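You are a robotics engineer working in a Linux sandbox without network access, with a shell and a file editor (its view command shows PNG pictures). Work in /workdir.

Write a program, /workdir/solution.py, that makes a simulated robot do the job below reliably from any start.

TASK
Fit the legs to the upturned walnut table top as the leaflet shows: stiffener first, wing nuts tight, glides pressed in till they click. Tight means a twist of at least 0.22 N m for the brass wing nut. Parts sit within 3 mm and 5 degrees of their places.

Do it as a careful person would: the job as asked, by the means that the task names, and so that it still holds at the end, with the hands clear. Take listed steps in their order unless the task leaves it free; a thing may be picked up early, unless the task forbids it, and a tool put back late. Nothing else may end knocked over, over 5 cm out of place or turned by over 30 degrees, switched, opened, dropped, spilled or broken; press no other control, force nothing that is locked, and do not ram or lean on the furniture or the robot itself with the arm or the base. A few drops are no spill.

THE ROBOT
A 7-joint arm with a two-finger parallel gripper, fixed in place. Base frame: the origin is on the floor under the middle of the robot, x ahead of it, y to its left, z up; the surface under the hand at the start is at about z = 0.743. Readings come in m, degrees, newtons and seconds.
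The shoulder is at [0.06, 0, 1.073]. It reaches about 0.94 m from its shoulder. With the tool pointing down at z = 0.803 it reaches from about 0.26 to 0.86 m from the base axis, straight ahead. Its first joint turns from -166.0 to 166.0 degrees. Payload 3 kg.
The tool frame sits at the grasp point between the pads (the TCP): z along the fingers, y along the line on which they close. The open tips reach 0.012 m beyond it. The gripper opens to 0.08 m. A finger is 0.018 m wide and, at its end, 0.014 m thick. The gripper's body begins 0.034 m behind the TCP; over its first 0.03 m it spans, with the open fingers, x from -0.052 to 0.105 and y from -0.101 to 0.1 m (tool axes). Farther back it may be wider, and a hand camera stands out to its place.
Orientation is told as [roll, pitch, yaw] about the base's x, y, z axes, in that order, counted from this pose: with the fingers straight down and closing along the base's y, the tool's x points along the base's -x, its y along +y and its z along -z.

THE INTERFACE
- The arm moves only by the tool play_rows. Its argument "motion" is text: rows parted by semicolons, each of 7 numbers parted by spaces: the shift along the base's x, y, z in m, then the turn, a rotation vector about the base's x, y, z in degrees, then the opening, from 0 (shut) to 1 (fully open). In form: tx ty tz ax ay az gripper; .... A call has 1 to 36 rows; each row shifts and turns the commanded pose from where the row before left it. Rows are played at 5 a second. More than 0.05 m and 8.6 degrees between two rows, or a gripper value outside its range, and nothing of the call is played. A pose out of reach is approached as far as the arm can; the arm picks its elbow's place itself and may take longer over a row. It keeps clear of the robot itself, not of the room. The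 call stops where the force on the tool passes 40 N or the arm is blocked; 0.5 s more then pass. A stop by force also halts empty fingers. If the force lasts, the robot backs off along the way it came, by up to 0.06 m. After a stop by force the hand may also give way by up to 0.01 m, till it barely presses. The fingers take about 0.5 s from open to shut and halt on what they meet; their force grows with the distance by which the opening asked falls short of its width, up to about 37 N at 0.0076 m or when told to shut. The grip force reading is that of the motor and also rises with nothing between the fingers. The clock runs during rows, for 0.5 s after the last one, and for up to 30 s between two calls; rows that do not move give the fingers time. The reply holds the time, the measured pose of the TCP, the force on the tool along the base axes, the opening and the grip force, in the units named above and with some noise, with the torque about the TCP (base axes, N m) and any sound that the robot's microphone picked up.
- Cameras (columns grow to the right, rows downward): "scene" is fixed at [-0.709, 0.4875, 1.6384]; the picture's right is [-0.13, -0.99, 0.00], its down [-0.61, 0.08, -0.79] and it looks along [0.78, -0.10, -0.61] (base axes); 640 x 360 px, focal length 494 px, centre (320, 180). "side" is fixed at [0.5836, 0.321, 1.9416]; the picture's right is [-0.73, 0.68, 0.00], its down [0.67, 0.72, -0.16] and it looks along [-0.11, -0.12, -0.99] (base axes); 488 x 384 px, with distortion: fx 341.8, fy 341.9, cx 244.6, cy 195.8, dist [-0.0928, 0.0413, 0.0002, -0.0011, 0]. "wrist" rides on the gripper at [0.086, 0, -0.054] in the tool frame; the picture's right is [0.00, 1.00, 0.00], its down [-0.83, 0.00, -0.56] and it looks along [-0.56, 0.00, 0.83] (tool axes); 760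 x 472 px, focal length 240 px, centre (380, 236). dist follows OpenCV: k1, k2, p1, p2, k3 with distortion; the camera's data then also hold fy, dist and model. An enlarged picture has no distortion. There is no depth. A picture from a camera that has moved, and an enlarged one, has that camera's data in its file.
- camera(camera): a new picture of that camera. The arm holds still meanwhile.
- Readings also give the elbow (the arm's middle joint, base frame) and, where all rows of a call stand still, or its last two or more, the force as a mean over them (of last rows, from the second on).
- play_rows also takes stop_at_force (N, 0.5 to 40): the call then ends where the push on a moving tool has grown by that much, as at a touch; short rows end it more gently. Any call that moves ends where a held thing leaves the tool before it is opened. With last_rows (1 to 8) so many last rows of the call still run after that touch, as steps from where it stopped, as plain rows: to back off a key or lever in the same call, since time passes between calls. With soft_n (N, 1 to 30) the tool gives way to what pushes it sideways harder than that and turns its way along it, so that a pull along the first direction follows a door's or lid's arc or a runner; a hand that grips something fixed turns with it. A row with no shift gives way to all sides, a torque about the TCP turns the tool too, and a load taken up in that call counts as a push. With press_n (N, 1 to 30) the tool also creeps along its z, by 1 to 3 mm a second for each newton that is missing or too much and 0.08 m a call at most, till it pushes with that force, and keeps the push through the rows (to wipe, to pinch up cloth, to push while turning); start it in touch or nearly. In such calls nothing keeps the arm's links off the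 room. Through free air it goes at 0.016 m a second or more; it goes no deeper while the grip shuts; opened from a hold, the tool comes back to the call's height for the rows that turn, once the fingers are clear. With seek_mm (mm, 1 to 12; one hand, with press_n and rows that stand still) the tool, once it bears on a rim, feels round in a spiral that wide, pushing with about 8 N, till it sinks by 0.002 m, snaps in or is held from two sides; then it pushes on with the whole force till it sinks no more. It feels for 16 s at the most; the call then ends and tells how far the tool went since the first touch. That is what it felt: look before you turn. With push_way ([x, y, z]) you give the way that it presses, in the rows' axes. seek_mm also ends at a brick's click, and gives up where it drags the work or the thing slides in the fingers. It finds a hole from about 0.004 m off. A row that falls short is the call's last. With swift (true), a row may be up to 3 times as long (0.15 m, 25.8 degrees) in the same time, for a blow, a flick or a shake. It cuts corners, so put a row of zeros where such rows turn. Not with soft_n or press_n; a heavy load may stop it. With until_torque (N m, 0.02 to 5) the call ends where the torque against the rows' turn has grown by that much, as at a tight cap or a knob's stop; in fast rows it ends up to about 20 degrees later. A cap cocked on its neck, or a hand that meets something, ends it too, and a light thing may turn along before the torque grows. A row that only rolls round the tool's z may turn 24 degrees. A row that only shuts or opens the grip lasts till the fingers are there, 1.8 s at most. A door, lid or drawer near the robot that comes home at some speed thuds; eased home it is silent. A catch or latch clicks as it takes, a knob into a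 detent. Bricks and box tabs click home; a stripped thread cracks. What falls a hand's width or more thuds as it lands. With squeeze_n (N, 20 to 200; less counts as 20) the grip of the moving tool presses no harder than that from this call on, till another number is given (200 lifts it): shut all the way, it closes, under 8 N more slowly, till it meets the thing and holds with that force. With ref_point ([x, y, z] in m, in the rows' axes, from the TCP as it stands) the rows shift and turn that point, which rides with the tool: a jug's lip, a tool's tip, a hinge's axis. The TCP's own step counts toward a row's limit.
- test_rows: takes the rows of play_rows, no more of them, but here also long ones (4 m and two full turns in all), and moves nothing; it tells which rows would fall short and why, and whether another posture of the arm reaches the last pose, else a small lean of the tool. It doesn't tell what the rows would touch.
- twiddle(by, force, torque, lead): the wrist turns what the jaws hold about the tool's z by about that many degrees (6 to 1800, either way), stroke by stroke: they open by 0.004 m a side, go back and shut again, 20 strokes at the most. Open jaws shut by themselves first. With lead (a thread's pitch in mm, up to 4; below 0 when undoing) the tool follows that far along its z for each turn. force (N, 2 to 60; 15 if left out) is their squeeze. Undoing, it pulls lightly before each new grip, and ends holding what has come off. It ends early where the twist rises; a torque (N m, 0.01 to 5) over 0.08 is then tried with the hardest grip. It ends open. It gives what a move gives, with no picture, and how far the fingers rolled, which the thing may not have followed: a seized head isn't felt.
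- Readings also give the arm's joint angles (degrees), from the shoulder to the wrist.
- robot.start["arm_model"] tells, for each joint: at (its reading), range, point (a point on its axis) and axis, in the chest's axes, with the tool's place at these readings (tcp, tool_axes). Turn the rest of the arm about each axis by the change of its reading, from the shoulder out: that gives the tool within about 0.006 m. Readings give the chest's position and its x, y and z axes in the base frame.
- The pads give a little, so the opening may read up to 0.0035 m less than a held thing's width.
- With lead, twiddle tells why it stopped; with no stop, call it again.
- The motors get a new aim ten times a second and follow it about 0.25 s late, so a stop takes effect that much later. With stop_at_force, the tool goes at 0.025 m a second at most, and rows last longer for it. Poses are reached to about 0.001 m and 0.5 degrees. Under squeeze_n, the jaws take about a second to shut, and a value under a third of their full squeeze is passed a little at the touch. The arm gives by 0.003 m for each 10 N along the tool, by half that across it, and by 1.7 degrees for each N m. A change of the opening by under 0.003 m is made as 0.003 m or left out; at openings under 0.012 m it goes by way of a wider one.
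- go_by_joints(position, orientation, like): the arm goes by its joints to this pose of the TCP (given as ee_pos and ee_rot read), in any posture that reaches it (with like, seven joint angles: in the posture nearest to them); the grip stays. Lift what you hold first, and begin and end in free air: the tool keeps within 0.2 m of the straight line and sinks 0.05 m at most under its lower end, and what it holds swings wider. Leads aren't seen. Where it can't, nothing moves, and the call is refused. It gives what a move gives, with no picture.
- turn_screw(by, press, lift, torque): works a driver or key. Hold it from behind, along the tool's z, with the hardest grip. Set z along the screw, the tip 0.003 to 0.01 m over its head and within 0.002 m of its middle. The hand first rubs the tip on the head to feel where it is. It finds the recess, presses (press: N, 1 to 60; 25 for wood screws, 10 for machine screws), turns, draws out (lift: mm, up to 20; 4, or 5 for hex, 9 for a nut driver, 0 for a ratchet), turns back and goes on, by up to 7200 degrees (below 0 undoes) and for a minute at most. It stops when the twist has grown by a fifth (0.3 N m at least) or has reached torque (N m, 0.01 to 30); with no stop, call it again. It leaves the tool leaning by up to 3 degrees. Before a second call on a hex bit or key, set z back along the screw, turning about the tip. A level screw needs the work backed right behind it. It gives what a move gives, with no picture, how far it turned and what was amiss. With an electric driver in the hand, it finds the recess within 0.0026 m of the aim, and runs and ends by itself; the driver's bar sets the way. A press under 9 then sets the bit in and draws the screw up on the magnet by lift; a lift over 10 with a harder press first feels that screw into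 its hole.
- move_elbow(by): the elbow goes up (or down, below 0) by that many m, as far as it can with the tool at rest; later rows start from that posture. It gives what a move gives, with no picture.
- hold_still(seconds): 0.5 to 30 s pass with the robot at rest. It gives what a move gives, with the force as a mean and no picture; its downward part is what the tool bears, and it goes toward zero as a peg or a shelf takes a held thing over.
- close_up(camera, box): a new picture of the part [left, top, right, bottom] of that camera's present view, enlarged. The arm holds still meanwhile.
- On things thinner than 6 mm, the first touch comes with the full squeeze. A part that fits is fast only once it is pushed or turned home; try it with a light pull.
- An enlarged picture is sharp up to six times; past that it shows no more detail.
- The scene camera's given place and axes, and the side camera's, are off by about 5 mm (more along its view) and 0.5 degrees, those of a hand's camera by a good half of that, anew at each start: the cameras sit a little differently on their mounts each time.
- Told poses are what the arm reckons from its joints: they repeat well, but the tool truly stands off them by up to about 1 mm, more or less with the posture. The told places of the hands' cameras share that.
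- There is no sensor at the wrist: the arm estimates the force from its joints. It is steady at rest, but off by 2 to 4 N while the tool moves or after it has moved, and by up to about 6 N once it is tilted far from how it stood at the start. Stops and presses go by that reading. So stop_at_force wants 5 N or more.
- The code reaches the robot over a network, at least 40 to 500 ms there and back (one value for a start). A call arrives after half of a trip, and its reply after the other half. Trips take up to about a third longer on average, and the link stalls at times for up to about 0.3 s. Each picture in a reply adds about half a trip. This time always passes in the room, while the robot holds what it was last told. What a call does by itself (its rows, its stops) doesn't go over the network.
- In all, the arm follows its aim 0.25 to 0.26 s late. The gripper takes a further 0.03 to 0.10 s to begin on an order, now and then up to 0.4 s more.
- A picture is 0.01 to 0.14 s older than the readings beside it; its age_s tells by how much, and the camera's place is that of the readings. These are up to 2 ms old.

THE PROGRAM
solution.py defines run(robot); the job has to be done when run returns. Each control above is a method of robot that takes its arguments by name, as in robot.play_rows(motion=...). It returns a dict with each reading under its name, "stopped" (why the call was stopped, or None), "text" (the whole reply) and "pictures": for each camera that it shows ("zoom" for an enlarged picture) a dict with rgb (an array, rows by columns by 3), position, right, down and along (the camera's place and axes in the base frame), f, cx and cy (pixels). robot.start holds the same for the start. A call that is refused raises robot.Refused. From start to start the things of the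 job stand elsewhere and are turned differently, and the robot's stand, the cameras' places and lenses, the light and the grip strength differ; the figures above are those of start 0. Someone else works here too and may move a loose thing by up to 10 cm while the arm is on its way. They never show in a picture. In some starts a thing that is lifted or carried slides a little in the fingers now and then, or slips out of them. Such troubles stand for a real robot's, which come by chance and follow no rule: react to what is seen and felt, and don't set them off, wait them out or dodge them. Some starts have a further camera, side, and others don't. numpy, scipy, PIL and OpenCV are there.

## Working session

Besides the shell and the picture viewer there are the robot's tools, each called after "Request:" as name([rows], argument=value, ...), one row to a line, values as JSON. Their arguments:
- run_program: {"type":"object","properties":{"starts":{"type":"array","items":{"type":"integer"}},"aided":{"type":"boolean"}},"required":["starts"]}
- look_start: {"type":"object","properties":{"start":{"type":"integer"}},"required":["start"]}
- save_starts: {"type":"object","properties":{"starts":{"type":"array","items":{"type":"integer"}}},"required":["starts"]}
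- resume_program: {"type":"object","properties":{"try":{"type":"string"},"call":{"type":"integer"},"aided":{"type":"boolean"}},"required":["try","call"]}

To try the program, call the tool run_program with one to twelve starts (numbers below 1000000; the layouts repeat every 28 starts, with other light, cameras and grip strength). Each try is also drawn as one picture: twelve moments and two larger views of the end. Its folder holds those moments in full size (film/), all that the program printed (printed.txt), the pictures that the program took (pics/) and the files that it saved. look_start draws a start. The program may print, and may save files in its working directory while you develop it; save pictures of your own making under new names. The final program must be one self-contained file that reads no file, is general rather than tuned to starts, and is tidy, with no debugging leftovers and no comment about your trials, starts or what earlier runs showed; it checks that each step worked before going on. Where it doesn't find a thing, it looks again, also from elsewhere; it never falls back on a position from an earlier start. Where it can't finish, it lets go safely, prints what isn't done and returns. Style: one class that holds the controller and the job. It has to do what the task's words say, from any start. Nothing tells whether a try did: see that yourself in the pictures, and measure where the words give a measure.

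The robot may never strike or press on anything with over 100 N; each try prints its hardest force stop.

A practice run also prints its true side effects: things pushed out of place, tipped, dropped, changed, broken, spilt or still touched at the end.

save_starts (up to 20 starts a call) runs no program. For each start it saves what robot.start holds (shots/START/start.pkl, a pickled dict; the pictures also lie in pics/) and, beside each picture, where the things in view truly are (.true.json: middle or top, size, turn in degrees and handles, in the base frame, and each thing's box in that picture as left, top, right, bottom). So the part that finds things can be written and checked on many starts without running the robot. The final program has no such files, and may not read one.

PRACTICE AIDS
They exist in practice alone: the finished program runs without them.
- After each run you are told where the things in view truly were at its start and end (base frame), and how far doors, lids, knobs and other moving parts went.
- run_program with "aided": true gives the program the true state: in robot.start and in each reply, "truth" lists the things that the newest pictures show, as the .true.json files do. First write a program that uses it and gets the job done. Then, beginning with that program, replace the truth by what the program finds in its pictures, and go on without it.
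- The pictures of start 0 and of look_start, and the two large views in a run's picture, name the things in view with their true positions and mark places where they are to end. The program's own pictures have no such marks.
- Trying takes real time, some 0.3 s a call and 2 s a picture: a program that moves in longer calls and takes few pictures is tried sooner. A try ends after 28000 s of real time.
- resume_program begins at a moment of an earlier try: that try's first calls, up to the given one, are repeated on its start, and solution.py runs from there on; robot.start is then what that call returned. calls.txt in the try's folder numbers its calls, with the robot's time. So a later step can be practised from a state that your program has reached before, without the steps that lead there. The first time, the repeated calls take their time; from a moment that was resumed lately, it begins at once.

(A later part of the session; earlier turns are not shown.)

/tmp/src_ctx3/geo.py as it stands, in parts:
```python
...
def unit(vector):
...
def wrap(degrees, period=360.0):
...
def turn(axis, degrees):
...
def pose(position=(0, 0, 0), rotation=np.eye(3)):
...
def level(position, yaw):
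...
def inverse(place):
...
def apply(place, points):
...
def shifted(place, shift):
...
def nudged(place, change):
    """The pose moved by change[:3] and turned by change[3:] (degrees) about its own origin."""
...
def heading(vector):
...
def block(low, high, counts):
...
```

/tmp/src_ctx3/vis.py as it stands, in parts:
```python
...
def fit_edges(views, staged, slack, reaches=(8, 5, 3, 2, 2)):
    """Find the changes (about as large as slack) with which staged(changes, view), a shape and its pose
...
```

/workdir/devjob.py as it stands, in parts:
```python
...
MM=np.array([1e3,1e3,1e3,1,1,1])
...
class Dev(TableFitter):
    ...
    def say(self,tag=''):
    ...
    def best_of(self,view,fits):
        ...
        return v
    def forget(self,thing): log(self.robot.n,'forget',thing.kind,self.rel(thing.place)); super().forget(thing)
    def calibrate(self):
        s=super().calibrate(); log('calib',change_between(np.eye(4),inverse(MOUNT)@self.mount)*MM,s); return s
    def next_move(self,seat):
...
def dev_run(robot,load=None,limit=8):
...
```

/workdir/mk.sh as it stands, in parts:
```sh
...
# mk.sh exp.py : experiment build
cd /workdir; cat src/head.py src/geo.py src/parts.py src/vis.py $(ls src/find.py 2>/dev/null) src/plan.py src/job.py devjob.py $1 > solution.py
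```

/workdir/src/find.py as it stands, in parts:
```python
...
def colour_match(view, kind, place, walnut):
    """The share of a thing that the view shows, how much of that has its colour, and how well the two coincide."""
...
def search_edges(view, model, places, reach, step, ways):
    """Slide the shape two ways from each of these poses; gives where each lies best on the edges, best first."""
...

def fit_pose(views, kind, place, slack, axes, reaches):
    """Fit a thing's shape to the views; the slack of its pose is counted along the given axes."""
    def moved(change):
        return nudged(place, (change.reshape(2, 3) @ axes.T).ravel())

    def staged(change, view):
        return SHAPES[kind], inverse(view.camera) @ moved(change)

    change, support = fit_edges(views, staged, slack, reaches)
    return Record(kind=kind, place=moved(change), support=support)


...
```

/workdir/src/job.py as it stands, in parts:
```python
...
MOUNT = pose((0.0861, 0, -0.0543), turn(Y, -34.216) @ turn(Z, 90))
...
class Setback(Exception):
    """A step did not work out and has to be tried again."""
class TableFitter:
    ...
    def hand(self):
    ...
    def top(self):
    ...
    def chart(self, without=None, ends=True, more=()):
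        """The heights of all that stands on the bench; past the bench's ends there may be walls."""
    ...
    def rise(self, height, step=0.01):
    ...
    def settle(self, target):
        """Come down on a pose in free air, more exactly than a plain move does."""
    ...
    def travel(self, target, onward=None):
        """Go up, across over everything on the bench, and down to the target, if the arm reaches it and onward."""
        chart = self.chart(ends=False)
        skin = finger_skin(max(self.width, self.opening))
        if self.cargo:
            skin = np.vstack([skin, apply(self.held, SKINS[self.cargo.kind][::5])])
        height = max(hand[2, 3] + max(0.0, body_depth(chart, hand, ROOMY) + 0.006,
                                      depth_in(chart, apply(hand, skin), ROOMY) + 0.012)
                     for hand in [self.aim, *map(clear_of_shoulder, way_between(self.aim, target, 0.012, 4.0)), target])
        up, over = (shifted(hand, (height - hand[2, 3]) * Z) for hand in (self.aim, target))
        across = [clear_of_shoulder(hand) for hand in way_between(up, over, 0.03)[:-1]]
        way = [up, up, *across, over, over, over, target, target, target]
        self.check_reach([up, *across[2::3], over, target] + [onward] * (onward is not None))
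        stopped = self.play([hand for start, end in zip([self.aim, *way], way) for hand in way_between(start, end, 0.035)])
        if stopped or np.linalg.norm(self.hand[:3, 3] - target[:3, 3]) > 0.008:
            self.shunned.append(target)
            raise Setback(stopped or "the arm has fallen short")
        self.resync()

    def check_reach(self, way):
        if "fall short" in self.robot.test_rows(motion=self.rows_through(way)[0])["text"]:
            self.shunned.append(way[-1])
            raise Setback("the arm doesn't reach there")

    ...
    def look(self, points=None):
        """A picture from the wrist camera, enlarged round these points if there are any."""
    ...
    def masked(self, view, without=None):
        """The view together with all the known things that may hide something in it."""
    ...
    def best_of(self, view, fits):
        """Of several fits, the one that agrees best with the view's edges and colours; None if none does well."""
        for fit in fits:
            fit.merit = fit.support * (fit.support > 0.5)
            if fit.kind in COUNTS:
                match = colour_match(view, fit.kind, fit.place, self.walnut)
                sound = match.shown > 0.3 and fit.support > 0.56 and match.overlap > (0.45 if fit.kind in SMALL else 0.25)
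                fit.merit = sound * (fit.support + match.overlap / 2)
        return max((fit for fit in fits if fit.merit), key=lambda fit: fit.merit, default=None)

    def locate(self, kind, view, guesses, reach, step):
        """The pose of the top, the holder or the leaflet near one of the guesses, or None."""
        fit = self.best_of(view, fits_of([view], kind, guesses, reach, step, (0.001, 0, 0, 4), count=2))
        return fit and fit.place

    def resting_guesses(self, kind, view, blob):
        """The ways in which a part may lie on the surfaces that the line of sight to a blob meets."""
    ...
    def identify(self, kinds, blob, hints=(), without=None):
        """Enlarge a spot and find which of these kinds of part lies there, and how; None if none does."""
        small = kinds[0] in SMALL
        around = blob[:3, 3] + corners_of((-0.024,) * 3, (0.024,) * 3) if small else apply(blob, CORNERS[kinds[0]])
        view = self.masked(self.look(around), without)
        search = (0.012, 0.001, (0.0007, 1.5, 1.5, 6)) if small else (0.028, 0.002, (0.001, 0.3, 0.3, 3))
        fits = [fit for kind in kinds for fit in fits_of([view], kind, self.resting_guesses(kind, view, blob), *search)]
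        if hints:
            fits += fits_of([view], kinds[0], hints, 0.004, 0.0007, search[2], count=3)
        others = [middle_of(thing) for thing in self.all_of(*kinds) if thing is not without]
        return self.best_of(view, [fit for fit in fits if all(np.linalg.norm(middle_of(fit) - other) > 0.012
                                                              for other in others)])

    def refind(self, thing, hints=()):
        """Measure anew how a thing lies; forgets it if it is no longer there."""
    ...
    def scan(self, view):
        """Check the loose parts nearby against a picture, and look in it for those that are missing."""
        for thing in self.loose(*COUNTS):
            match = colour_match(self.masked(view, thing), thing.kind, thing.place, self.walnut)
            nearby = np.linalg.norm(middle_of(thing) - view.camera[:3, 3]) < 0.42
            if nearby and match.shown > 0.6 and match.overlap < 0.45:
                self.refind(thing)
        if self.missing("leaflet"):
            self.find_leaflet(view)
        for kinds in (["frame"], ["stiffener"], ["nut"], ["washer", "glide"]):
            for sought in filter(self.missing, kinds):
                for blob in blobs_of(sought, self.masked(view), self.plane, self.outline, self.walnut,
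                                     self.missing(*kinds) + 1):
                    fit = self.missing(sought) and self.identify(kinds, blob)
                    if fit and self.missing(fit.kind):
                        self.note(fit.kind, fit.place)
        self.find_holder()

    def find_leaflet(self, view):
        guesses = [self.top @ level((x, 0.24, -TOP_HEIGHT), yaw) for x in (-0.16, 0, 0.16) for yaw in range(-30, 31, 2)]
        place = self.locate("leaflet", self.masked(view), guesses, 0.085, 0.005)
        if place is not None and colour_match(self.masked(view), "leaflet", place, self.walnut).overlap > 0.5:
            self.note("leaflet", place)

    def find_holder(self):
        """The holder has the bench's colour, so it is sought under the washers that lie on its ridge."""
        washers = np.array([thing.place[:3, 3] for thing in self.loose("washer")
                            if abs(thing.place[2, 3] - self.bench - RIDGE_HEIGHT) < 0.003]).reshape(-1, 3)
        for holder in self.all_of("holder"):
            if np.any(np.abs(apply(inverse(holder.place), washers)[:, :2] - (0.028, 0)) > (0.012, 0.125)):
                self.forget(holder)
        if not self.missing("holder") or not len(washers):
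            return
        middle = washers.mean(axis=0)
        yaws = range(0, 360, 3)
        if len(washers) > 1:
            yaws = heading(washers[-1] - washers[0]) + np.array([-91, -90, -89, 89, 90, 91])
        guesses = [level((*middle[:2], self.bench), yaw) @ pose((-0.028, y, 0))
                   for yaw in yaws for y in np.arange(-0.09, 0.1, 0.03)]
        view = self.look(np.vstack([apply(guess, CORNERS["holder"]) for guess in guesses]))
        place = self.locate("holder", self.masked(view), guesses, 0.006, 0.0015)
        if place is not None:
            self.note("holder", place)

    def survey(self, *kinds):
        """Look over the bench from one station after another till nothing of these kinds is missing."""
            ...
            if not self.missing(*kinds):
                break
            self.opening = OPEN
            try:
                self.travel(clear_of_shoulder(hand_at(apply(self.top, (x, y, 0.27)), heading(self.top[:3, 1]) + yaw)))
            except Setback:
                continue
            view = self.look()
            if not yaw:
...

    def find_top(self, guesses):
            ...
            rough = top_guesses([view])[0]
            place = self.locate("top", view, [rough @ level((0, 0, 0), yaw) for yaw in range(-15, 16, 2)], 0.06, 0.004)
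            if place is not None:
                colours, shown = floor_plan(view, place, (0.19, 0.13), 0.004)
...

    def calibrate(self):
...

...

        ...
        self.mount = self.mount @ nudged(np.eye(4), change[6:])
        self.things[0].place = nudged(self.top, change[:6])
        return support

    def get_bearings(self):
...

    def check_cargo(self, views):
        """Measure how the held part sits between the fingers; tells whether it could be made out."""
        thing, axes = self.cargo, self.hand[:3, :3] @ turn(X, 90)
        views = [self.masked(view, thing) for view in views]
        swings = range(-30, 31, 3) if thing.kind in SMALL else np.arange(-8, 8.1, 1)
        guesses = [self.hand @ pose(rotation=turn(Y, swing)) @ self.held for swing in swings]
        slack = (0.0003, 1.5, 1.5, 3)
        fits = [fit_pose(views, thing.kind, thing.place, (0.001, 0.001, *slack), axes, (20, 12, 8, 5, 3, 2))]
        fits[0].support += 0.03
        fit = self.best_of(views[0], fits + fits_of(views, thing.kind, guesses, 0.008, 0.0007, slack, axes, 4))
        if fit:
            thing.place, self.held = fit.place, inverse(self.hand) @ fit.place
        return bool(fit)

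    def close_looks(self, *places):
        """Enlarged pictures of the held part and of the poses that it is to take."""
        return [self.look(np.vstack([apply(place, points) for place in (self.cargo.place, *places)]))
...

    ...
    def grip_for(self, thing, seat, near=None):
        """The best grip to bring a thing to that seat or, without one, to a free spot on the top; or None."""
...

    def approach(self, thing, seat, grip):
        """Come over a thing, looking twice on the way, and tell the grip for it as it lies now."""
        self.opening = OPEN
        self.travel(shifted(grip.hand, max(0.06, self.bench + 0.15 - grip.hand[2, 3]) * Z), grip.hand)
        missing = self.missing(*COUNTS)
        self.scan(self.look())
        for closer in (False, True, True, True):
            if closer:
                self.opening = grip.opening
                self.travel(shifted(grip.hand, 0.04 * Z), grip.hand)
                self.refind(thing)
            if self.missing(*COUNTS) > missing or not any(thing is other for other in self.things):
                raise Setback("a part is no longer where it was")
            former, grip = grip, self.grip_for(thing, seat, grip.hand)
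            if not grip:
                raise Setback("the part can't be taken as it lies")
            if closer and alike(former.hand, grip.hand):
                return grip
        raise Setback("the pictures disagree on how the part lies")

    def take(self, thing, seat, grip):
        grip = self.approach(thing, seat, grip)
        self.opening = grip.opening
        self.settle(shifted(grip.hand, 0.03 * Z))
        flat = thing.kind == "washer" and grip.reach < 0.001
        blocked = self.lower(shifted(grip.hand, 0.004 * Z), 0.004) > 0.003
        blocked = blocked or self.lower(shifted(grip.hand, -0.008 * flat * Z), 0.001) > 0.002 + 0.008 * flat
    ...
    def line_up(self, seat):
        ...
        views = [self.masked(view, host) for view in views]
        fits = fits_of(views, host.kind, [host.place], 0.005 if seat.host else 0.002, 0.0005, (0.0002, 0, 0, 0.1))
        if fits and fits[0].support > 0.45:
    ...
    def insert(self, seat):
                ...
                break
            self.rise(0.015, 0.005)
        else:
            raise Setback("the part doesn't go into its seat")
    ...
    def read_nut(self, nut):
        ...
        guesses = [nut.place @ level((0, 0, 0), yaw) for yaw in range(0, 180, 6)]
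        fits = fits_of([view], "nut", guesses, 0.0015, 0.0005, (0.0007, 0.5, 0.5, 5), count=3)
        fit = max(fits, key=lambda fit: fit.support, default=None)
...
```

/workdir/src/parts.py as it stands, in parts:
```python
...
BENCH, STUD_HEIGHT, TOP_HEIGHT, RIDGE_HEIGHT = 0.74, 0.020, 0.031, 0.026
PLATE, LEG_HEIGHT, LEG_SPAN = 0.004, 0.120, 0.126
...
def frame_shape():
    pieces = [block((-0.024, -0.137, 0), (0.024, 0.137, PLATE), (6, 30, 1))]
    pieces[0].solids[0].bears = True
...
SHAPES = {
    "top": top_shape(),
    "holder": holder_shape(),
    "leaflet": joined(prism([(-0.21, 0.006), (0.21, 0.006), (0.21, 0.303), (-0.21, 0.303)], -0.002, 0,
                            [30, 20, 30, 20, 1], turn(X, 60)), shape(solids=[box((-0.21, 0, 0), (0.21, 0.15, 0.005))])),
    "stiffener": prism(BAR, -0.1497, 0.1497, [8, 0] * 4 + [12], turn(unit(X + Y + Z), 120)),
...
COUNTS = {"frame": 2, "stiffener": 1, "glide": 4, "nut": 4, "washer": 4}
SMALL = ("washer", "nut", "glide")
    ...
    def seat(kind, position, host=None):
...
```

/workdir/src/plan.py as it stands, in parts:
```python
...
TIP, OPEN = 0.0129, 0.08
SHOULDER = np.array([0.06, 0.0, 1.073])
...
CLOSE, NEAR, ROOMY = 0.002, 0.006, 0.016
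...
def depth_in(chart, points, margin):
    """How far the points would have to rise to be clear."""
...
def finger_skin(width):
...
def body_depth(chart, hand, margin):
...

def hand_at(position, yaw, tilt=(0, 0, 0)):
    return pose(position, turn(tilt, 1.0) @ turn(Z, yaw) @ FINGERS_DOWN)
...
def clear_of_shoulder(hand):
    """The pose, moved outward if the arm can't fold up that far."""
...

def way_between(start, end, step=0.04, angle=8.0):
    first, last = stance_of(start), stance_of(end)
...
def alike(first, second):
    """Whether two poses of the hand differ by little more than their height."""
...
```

View /tmp/a.png

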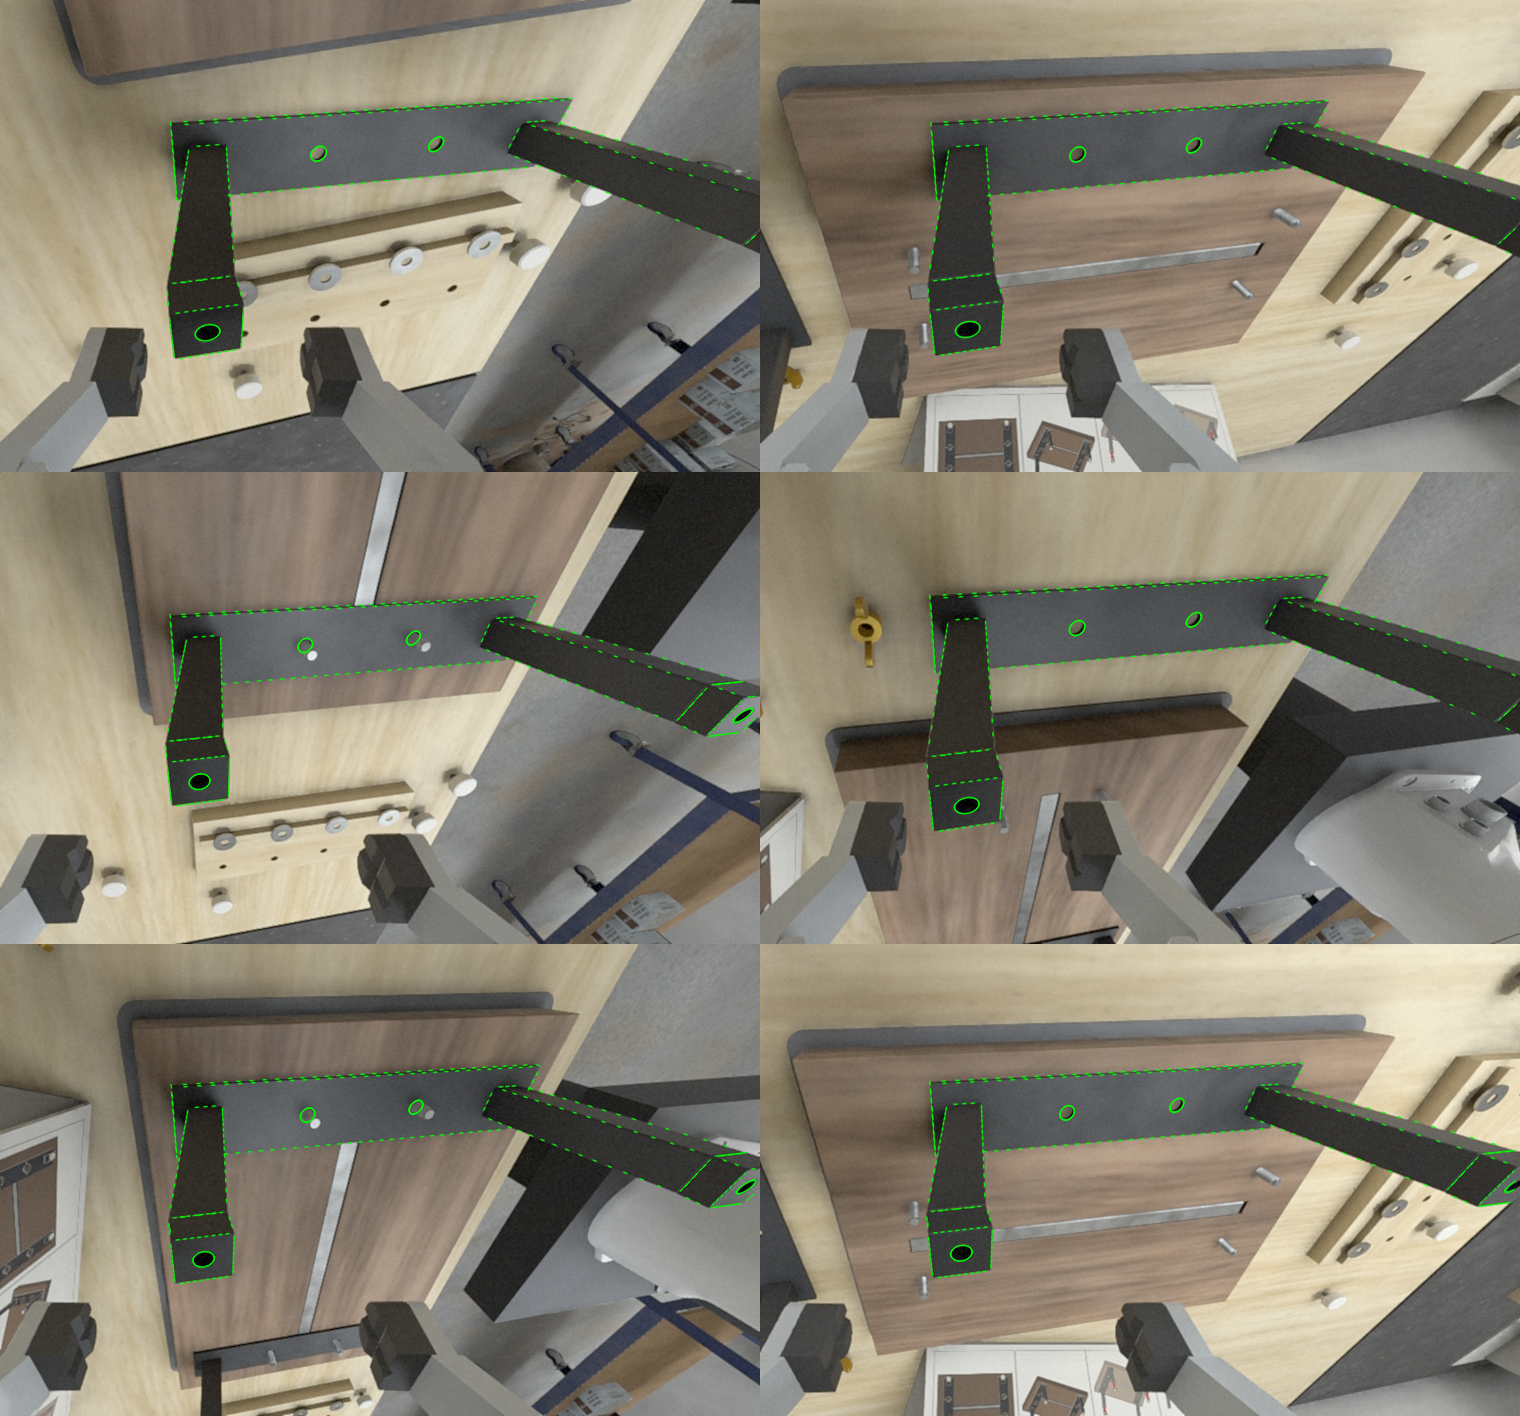

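```bash
cd /workdir; python - <<'E'
q=open('src/parts.py').read()
q=q.replace("block((-0.024, -0.137, 0), (0.024, 0.137, PLATE), (6, 30, 1))","block((-0.0238, -0.1278, 0), (0.0238, 0.1278, PLATE), (8, 30, 1))")
open('src/parts.py','w').write(q)

f=open('src/find.py').read()
a=f.index("def fit_pose(")
f=f[:a]+'''def fit_pose(views, kind, place, slack, reaches, pivot=None):
    """Fit a thing's shape to the views; the slack of its pose is counted in the pivot's axes, if there is one."""
    pivot = pose(place[:3, 3]) if pivot is None else pivot

    def moved(change):
        return pivot @ nudged(np.eye(4), change) @ inverse(pivot) @ place

    def staged(change, view):
        return SHAPES[kind], inverse(view.camera) @ moved(change)

    change, support = fit_edges(views, staged, slack, reaches)
    return Record(kind=kind, place=moved(change), support=support)


def fits_of(views, kind, guesses, reach, step, slack, count, pivot=None):
    """Fit a thing from the most promising guesses, each slid along those of the first two axes that have slack."""
    pixels = 2 * step * views[0].f / np.linalg.norm(guesses[0][:3, 3] - views[0].camera[:3, 3])
    ways = (np.eye(4) if pivot is None else pivot)[:3, :2] * np.sign(slack[:2])
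    return [fit_pose(views, kind, start, slack, np.geomspace(max(pixels, 5), 2, 5).round(), pivot)
            for start in search_edges(views[0], SHAPES[kind], guesses, reach, step, ways.T)[:count]]
'''
open('src/find.py','w').write(f)

p=open('src/plan.py').read()
p=p.replace('''def way_between(''','''def side_on(place):
    """A pose of the hand from which a bar lies right across the wrist camera's picture."""
    way = (place[:3, 3] - SHOULDER) * (1, 1, 0)
    spot = SHOULDER + unit(way) * np.clip(np.linalg.norm(way), 0.38, 0.72)
    return hand_at((*spot[:2], BENCH + 0.17), heading(way) + wrap(heading(place[:3, 1]) - heading(way), 180))


def way_between(''')
p=p.replace('''def hand_at(''','''def lifted_clear(chart, hand, skin):
    """The pose, raised as far as the hand and these points on it need to be well clear of everything."""
    return shifted(hand, Z * max(0.0, body_depth(chart, hand, ROOMY) + 0.006,
                                 depth_in(chart, apply(hand, skin), ROOMY) + 0.012))


def hand_at(''')
open('src/plan.py','w').write(p)

j=open('src/job.py').read()
def rep(a,b,cnt=1):
    global j
    assert a in j,a
    j=j.replace(a,b)
rep('''        height = max(hand[2, 3] + max(0.0, body_depth(chart, hand, ROOMY) + 0.006,
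                                      depth_in(chart, apply(hand, skin), ROOMY) + 0.012)
''','''        height = max(lifted_clear(chart, hand, skin)[2, 3]
''')
rep('''    def check_reach(''','''    def stand_at(self, hand):
        """Open the fingers and go to look from this pose, or from as much higher as there is room."""
        self.opening = OPEN
        self.travel(lifted_clear(self.chart(), clear_of_shoulder(hand), finger_skin(OPEN)))

    def check_reach(''')
rep('''            self.opening = OPEN
            try:
                self.travel(clear_of_shoulder(hand_at(apply(self.top, (x, y, 0.27)), heading(self.top[:3, 1]) + yaw)))
''','''            try:
                self.stand_at(hand_at(apply(self.top, (x, y, 0.27)), heading(self.top[:3, 1]) + yaw))
''')
rep('''                sound = match.shown > 0.3 and fit.support > 0.56 and match.overlap > (0.45 if fit.kind in SMALL else 0.25)
''','''                sound = match.shown > 0.25 and fit.support > 0.58 and match.overlap + 2 * fit.support > 1.65
''')
rep('''    def locate(self, kind, view, guesses, reach, step):
        """The pose of the top, the holder or the leaflet near one of the guesses, or None."""
        fit = self.best_of(view, fits_of([view], kind, guesses, reach, step, (0.001, 0, 0, 4), count=2))
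        return fit and fit.place
''','''    def locate(self, kind, views, groups, reach, step):
        """The pose of the top, the holder or the leaflet near a guess from one of the groups, or None."""
        fit = self.best_of(views[0], [fit for guesses in groups for fit in
                                      fits_of(views, kind, guesses, reach, step, (step, step, 0.001, 0, 0, 4), 2)])
        return fit and fit.place
''')
rep('''        search = (0.012, 0.001, (0.0007, 1.5, 1.5, 6)) if small else (0.028, 0.002, (0.001, 0.3, 0.3, 3))
        fits = [fit for kind in kinds for fit in fits_of([view], kind, self.resting_guesses(kind, view, blob), *search)]
        if hints:
            fits += fits_of([view], kinds[0], hints, 0.004, 0.0007, search[2], count=3)
''','''        reach, step, slack = (0.012, 0.001, (0.0007, 1.5, 1.5, 6)) if small else (0.028, 0.002, (0.0007, 0.2, 0.2, 3))
        fits = [fit for kind in kinds for fit in
                fits_of([view], kind, self.resting_guesses(kind, view, blob), reach, step, (step, step, *slack), 6)]
        if hints:
            fits += fits_of([view], kinds[0], hints, 0.004, 0.0007, (step, step, *slack), 3)
''')
rep('''            self.find_leaflet(view)
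        for kinds''','''            self.find_leaflet([view])
        for kinds''')
rep('''    def find_leaflet(self, view):
        guesses = [self.top @ level((x, 0.24, -TOP_HEIGHT), yaw) for x in (-0.16, 0, 0.16) for yaw in range(-30, 31, 2)]
        place = self.locate("leaflet", self.masked(view), guesses, 0.085, 0.005)
        if place is not None and colour_match(self.masked(view), "leaflet", place, self.walnut).overlap > 0.5:
''','''    def find_leaflet(self, views):
        views = [self.masked(view) for view in views]
        groups = [[self.top @ level((x, 0.24, -TOP_HEIGHT), yaw) for yaw in range(-30, 31, 2)]
                  for x in (-0.2, -0.1, 0, 0.1, 0.2)]
        place = self.locate("leaflet", views, groups, 0.07, 0.005)
        if place is not None and colour_match(views[0], "leaflet", place, self.walnut).overlap > 0.5:
''')
rep('self.locate("holder", self.masked(view), guesses, 0.006, 0.0015)','self.locate("holder", [self.masked(view)], [guesses], 0.006, 0.0015)')
rep('''            place = self.locate("top", view, [rough @ level((0, 0, 0), yaw) for yaw in range(-15, 16, 2)], 0.06, 0.004)
''','''            place = self.locate("top", [view], [[rough @ level((0, 0, 0), yaw) for yaw in range(-15, 16, 2)]], 0.06, 0.004)
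''')
rep('''        self.things[0].place = nudged(self.top, change[:6])
        return support
''','''        self.things[0].place = nudged(self.top, change[:6])
        return support > 0.7 and views[1::4] + views[2::4]
''')
rep('''        self.find_leaflet(view)
        if not any(self.calibrate() > 0.7 for _ in range(3)):
            raise Setback("the wrist camera's pictures don't agree with the table top")
        del self.things[1:]
''','''        views = self.calibrate() or self.calibrate()
        if not views:
            raise Setback("the wrist camera's pictures don't agree with the table top")
        self.find_leaflet([Record(**{**vars(each), "camera": each.hand @ self.mount}) for each in (view, *views)])
''')
rep("return support > 0.7 and views[1::4] + views[2::4]","return support > 0.7 and views[2::4]")
a=j.index("    def check_cargo("); b=j.index("    def close_looks(")
j=j[:a]+'''    def check_cargo(self, views):
        """Measure how the held part sits between the fingers; tells whether it could be made out."""
        thing, pivot = self.cargo, self.hand @ pose(rotation=turn(X, 90))
        views = [self.masked(view, thing) for view in views]
        swings = range(-30, 31, 3) if thing.kind in SMALL else range(-10, 11)
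        sags = (-3, -1.5, 0, 1.5, 3) if thing.kind == "frame" else (0,)
        guesses = [self.hand @ pose(rotation=turn(Y, swing) @ turn(X, sag)) @ self.held for swing in swings for sag in sags]
        slack = (0.001 * (thing.kind != "stiffener"), 0.001, 0.0003, 1.5, 1.5, 3)
        fits = [fit_pose(views, thing.kind, thing.place, slack, (20, 12, 8, 5, 3, 2), pivot)]
        fits[0].support += 0.03
        fit = self.best_of(views[0], fits + fits_of(views, thing.kind, guesses, 0.0084, 0.0007, slack, 4, pivot))
        if fit:
            thing.place, self.held = fit.place, inverse(self.hand) @ fit.place
        return bool(fit)

'''+j[b:]
a=j.index("    def approach("); b=j.index("    def take(")
j=j[:a]+'''    def approach(self, thing, seat, grip):
        """Come over a thing, looking twice on the way, and tell the grip for it as it lies now."""
        missing = self.missing(*COUNTS)
        for attempt in range(4):
            if thing.kind == "stiffener":
                self.stand_at(side_on(thing.place))
            else:
                self.opening = grip.opening if attempt else OPEN
                height = 0.04 if attempt else max(0.06, self.bench + 0.15 - grip.hand[2, 3])
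                self.travel(shifted(grip.hand, height * Z), grip.hand)
            if attempt:
                self.refind(thing)
            else:
                self.scan(self.look())
            if self.missing(*COUNTS) > missing or not any(thing is other for other in self.things):
                raise Setback("a part is no longer where it was")
            former, grip = grip, self.grip_for(thing, seat, grip.hand)
            if not grip:
                raise Setback("the part can't be taken as it lies")
            if attempt and alike(former.hand, grip.hand):
                return grip
        raise Setback("the pictures disagree on how the part lies")

'''+j[b:]
rep('''        self.settle(shifted(grip.hand, 0.03 * Z))
        flat = thing.kind == "washer" and grip.reach < 0.001
''','''        self.travel(shifted(grip.hand, 0.035 * Z), grip.hand)
        self.settle(shifted(grip.hand, 0.03 * Z))
        flat = thing.kind == "washer" and grip.reach < 0.002
''')
rep('''        self.opening = OPEN
        self.rise(0.03)
        return thing
''','''        self.opening = OPEN
        self.rise(0.03)
        if thing.kind == "stiffener":
            self.stand_at(side_on(thing.place))
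        return thing
''')
rep('''0.0005, (0.0002, 0, 0, 0.1))''','''0.0005,
                       (0.0007, 0.0007, 0.0002, 0, 0, 0.1), 1)''')
rep('''            self.rise(0.015, 0.005)
        else:''','''            slope = self.cargo.place[2, 0] - drop.place[2, 0]
            if seat.kind == "stiffener" and abs(slope) > 0.004:
                self.held = self.held @ pose((0.0035 * np.sign(slope), 0, 0))
            self.rise(0.015, 0.005)
        else:''')
rep("0.0015, 0.0005, (0.0007, 0.5, 0.5, 5), count=3)","0.0015, 0.0005, (0.0005, 0.0005, 0.0007, 0.5, 0.5, 5), 3)")
open('src/job.py','w').write(j)
s=open('devjob.py').read()
s=s.replace("    def forget(self,thing):","""    def grip(self,o):
        super().grip(o)
        if o==0 and self.ctx=='take': self.say('  shut')
    def forget(self,thing):""",1)
s=s.replace("np.eye(4),inverse(MOUNT)@self.mount)*MM,s)","np.eye(4),inverse(MOUNT)@self.mount)*MM,bool(s))")
open('devjob.py','w').write(s)
E
cat > /tmp/res.py <<'E'
def run(robot):
    dev_run(robot,load='/workdir/runs/021_start2/st/c0243.pkl',limit=4)
E
ls runs/021_start2/st; ./mk.sh /tmp/res.py
```

```text
c0054.pkl
c0135.pkl
c0158.pkl
c0189.pkl
c0217.pkl
c0243.pkl
c0258.pkl
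c0285.pkl
```

Request:
resume_program(try="021_start2", call=243)

```text
start 2: the program ran to its end; ended at 334 s after 0 calls; force stops 0; side effects: none; picture: runs/022_start2/film.png
truly, at the start (base frame, m): steel stiffener middle [0.576, -0.378, 0.747], turned 8.0 degrees; steel leg frame middle [0.491, 0.252, 0.8], turned -96.0 degrees; steel leg frame middle [0.452, -0.293, 0.8], turned -89.0 degrees; wide washer middle [0.41, 0.332, 0.767], turned -90.0 degrees; wide washer middle [0.47, 0.332, 0.767], turned -90.0 degrees; wide washer middle [0.53, 0.332, 0.767], turned -90.0 degrees; wide washer middle [0.59, 0.332, 0.767], turned -90.0 degrees; brass wing nut middle [0.466, -0.502, 0.75], turned -39.0 degrees; white glide middle [0.71, 0.395, 0.75], turned 121.0 degrees; brass wing nut middle [0.589, -0.48, 0.75], turned -17.0 degrees; white glide middle [0.321, 0.309, 0.75], turned 0.0 degrees; brass wing nut middle [0.615, -0.302, 0.75], turned 90.0 degrees; white glide middle [0.346, 0.368, 0.75], turned -92.0 degrees; brass wing nut middle [0.691, -0.27, 0.75], turned 123.0 degrees; white glide middle [0.59, 0.471, 0.75], turned 146.0 degrees; walnut table top middle [0.5, -0.02, 0.766], turned -90.0 degrees
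truly, at the end (base frame, m): steel stiffener middle [0.5, -0.022, 0.764], turned 90.0 degrees; steel leg frame middle [0.499, 0.124, 0.831], turned -90.0 degrees; steel leg frame middle [0.499, -0.164, 0.831], turned -90.0 degrees; wide washer middle [0.41, 0.332, 0.767], turned -90.0 degrees; wide washer middle [0.47, 0.332, 0.767], turned -90.0 degrees; wide washer middle [0.53, 0.332, 0.767], turned -90.0 degrees; wide washer middle [0.59, 0.332, 0.767], turned -90.0 degrees; brass wing nut middle [0.466, -0.502, 0.75], turned -39.0 degrees; white glide middle [0.71, 0.395, 0.75], turned 121.0 degrees; brass wing nut middle [0.589, -0.48, 0.75], turned -17.0 degrees; white glide middle [0.321, 0.309, 0.75], turned 0.0 degrees; brass wing nut middle [0.615, -0.302, 0.75], turned 90.0 degrees; white glide middle [0.346, 0.368, 0.75], turned -92.0 degrees; brass wing nut middle [0.691, -0.27, 0.75], turned 123.0 degrees; white glide middle [0.59, 0.471, 0.75], turned 146.0 degrees; walnut table top middle [0.5, -0.02, 0.766], turned -90.0 degrees
                                       ~~~~~~~~~~~~^^^^^^
  File "solution.py", line 1651, in advance
    self.save('c%04d'%self.robot.n)
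    ~~~~~~~~~^^^^^^^^^^^^^^^^^^^^^^
  File "solution.py", line 1670, in save
    pickle.dump({k:v for k,v in self.__dict__.items() if k not in('robot','reading','t0','limit','setbacks')}|{'n':self.robot.n},open('st/'+name+'.pkl','wb'))
    ~~~~~~~~~~~^^^^^^^^^^^^^^^^^^^^^^^^^^^^^^^^^^^^^^^^^^^^^^^^^^^^^^^^^^^^^^^^^^^^^^^^^^^^^^^^^^^^^^^^^^^^^^^^^^^^^^^^^^^^^^^^^^^^^^^^^^^^^^^^^^^^^^^^^^^^^^^
AttributeError: Can't get local object 'dev_run.<locals>.<lambda>'

calls 243 setbacks 0 0s
```

```bash
cd /workdir; ls; wc -l src/*.py devjob.py dev.py; cat mk.sh; cat devjob.py; cat /tmp/res.py /tmp/full.py
```

```text
dev.py
devjob.py
layouts.pkl
mk.sh
mont.py
pics
runs
shots
solution.py
src
start0
  168 src/find.py
  195 src/geo.py
    8 src/head.py
  680 src/job.py
  110 src/parts.py
  306 src/plan.py
   92 src/vis.py
  121 devjob.py
   39 dev.py
 1719 total
#!/bin/bash
# mk.sh exp.py : experiment build
cd /workdir; cat src/head.py src/geo.py src/parts.py src/vis.py $(ls src/find.py 2>/dev/null) src/plan.py src/job.py devjob.py $1 > solution.py


import pickle,time,os,json,traceback
np.set_printoptions(precision=2,suppress=True,linewidth=200)
LOG=open('log.txt','w')
def log(*a): print(*a,file=LOG,flush=True)
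MM=np.array([1e3,1e3,1e3,1,1,1])
class Counted:
    def __init__(s,robot): s.r=robot; s.n=0; s.start=robot.start; s.Refused=robot.Refused; s.seen=set()
    def __getattr__(s,k):
        def f(**a):
            s.n+=1
            try: r=getattr(s.r,k)(**a)
            except s.Refused as e: log(s.n,'REFUSED',k,e); raise
            if k=='test_rows':
                key=''.join(c for c in r['text'] if not c.isdigit())[:60]
                if key not in s.seen or 'short' in key: s.seen.add(key); log(s.n,'test',r['text'][:400])
            return r
        return f
def show(v,items,tag):
    im=np.ascontiguousarray((255*(v.rgb/255.)**0.7).astype(np.uint8))
    for kind,place in items:
        place=inverse(v.camera)@place; model=SHAPES[kind]
        s,n=drawn(model,place,v); m=in_sight(model,place,v)
        for p,q in zip(s[m],n[m]):
            t=q[::-1]*(1,-1)*2; cv2.line(im,tuple(((p-t)*16).astype(int)),tuple(((p+t)*16).astype(int)),(0,255,0),1,cv2.LINE_AA,4)
    cv2.putText(im,'%d %s'%(ME.robot.n,tag),(5,20),0,0.7,(255,255,0),2)
    os.makedirs('dbg',exist_ok=True); cv2.imwrite('dbg/%04d_%s.jpg'%(ME.robot.n,tag),im[...,::-1])
_fits_of=fits_of
def fits_of(views,kind,guesses,*a,**k):
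    F=_fits_of(views,kind,guesses,*a,**k)
    if ME.ctx=='line_up' and F and len(guesses)==1:
        log(ME.robot.n,'  host',kind,(change_between(guesses[0],F[0].place)*MM),'sup %.2f'%F[0].support)
        for i,v in enumerate(views): show(v,[(kind,F[0].place)],'host%d'%i)
    if ME.ctx=='read_nut' and F:
        b=max(F,key=lambda f:f.support); ME.nutfit=b
        if b.support<0.6: show(views[0],[(kind,b.place)],'readnut')
    return F
def traced(name,quiet=False):
    def f(self,*a,**k):
        old=self.ctx; self.ctx=name
        if not quiet: log(self.robot.n,'>>',name,*[x.kind for x in a if hasattr(x,'kind')],'t=%.0f'%(time.time()-self.t0))
        try: return getattr(TableFitter,name)(self,*a,**k)
        except Setback as e:
            if not hasattr(e,'told'): e.told=1; log(self.robot.n,'SETBACK in',name,e)
            raise
        finally: self.ctx=old
    return f
class Dev(TableFitter):
    verbose=False; ctx=''; limit=99; setbacks=0
    def __init__(self,robot):
        global ME; ME=self; self.t0=time.time()
        super().__init__(Counted(robot))
    def rel(self,place):
        p=inverse(self.top)@place if self.things else place
        return '%s yaw %.0f tilt %.1f'%((p[:3,3]*1e3).round(1),heading(p[:3,0]),tilt_of(p))
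    def say(self,tag=''):
        r=self.reading
        log(self.robot.n,tag,'pos',np.array(r['ee_pos'])*1e3,'lag',change_between(self.aim,self.hand)*MM,'F',np.array(r.get('mean force',r['force'])),'T',np.array(r['torque']),'w',r['gripper_width'],(r['stopped'] or '')[:260],r.get('heard') or '')
    def play(self,way,**k):
        try: s=super().play(way,**k)
        except Setback: self.say('LOST'); raise
        if s or self.verbose or self.reading.get('heard'): self.say('STOP' if s else '')
        return s
    def lower(self,target,*a):
        r=super().lower(target,*a); log(self.robot.n,'  lower off',change_between(target,self.hand)*MM,'F',np.array(self.reading['force'])); return r
    def best_of(self,view,fits):
        b=super().best_of(view,fits)
        if fits:
            def ov(f): return colour_match(view,f.kind,f.place,self.walnut) if self.walnut is not None else Record(shown=0,overlap=0)
            C=sorted(fits,key=lambda f:(-f.merit,-f.support)); f=C[0]; c=ov(f)
            o=[g for g in C if g.kind!=f.kind or abs(tilt_of(g.place)-tilt_of(f.place))>15 or np.linalg.norm(g.place[:3,3]-f.place[:3,3])>0.003][:1]
            where=self.rel(f.place) if self.ctx!='check_cargo' else 'slip %s'%(change_between(self.held,inverse(self.hand)@f.place)*MM)
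            log(self.robot.n,'  ',self.ctx,f.kind,'OK' if b else 'NO',where,'sup %.2f shown %.2f ovl %.2f'%(f.support,c.shown,c.overlap),*['| 2nd %s %.2f %.2f tilt %.0f'%(g.kind,g.support,ov(g).overlap,tilt_of(g.place)) for g in o])
            show(view,[(f.kind,f.place)],self.ctx+'_'+f.kind+('_ok' if b else '_no'))
        else: log(self.robot.n,'  ',self.ctx,'no fits'); show(view,[],self.ctx+'_none')
        return b
    def wrist_view(self,p):
        v=super().wrist_view(p)
        with open('views.pkl','ab') as f: pickle.dump(dict(n=self.robot.n,hand=v.hand,camera=v.camera,width=self.width,things=self.things,held=self.held),f)
        return v
    def grip(self,o):
        super().grip(o)
        if o==0 and self.ctx=='take': self.say('  shut')
    def forget(self,thing): log(self.robot.n,'forget',thing.kind,self.rel(thing.place)); super().forget(thing)
    def calibrate(self):
        s=super().calibrate(); log('calib',change_between(np.eye(4),inverse(MOUNT)@self.mount)*MM,bool(s)); return s
    def next_move(self,seat):
        t=time.time(); thing,goal,g=r=super().next_move(seat)
        log(self.robot.n,'MOVE',thing.kind,self.rel(thing.place),'seat' if goal else 'STAGE','lean %.0f cost %.1f w %.3f'%(angle_between(g.hand[:3,2],-Z),g.cost,g.pinch.width),g.pinch.point,'%.1fs'%(time.time()-t)); return r
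    def advance(self,seat):
        self.save('c%04d'%self.robot.n)
        try: super().advance(seat)
        except Setback as e:
            if not hasattr(e,'told'): log(self.robot.n,'SETBACK',e)
            raise
    def read_nut(self,nut):
        old=self.ctx; self.ctx='read_nut'
        try: super().read_nut(nut)
        finally: self.ctx=old
        log(self.robot.n,'  nut',self.rel(self.nutfit.place),'sup %.2f'%self.nutfit.support,'T',np.array(self.tw),'w',self.ww); self.tw=[]
    tw=[]; ww=0
    def twist(self):
        t=super().twist(); self.tw=self.tw+[t]; self.ww=self.width; return t
    def recover(self):
        self.setbacks+=1
        if self.setbacks>self.limit: raise SystemError('too many setbacks')
        traced('recover')(self)
    def save(self,name):
        os.makedirs('st',exist_ok=True)
        pickle.dump({k:v for k,v in self.__dict__.items() if k not in('robot','reading','t0','limit','setbacks')}|{'n':self.robot.n},open('st/'+name+'.pkl','wb'))
    def load(self,path):
        self.__dict__.update(pickle.load(open(path,'rb'))); self.robot.n=self.n
for _n in ('take','insert','set_down','tighten','press','survey'): setattr(Dev,_n,traced(_n))
for _n in ('check_cargo','line_up','refind','scan','find_holder','find_leaflet'): setattr(Dev,_n,traced(_n,True))
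def dev_run(robot,load=None,limit=8):
    c=Dev(robot); c.limit=limit
    if load: c.load(load); c.get_bearings=lambda: None
    try: c.work()
    except Exception: s=traceback.format_exc(); log(s); print(s[-600:])
    print('calls',c.robot.n,'setbacks',c.setbacks,'%.0fs'%(time.time()-c.t0)); log('END')
def run(robot):
    dev_run(robot,load='/workdir/runs/021_start2/st/c0243.pkl',limit=4)
def run(robot):
    dev_run(robot,limit=4)
```

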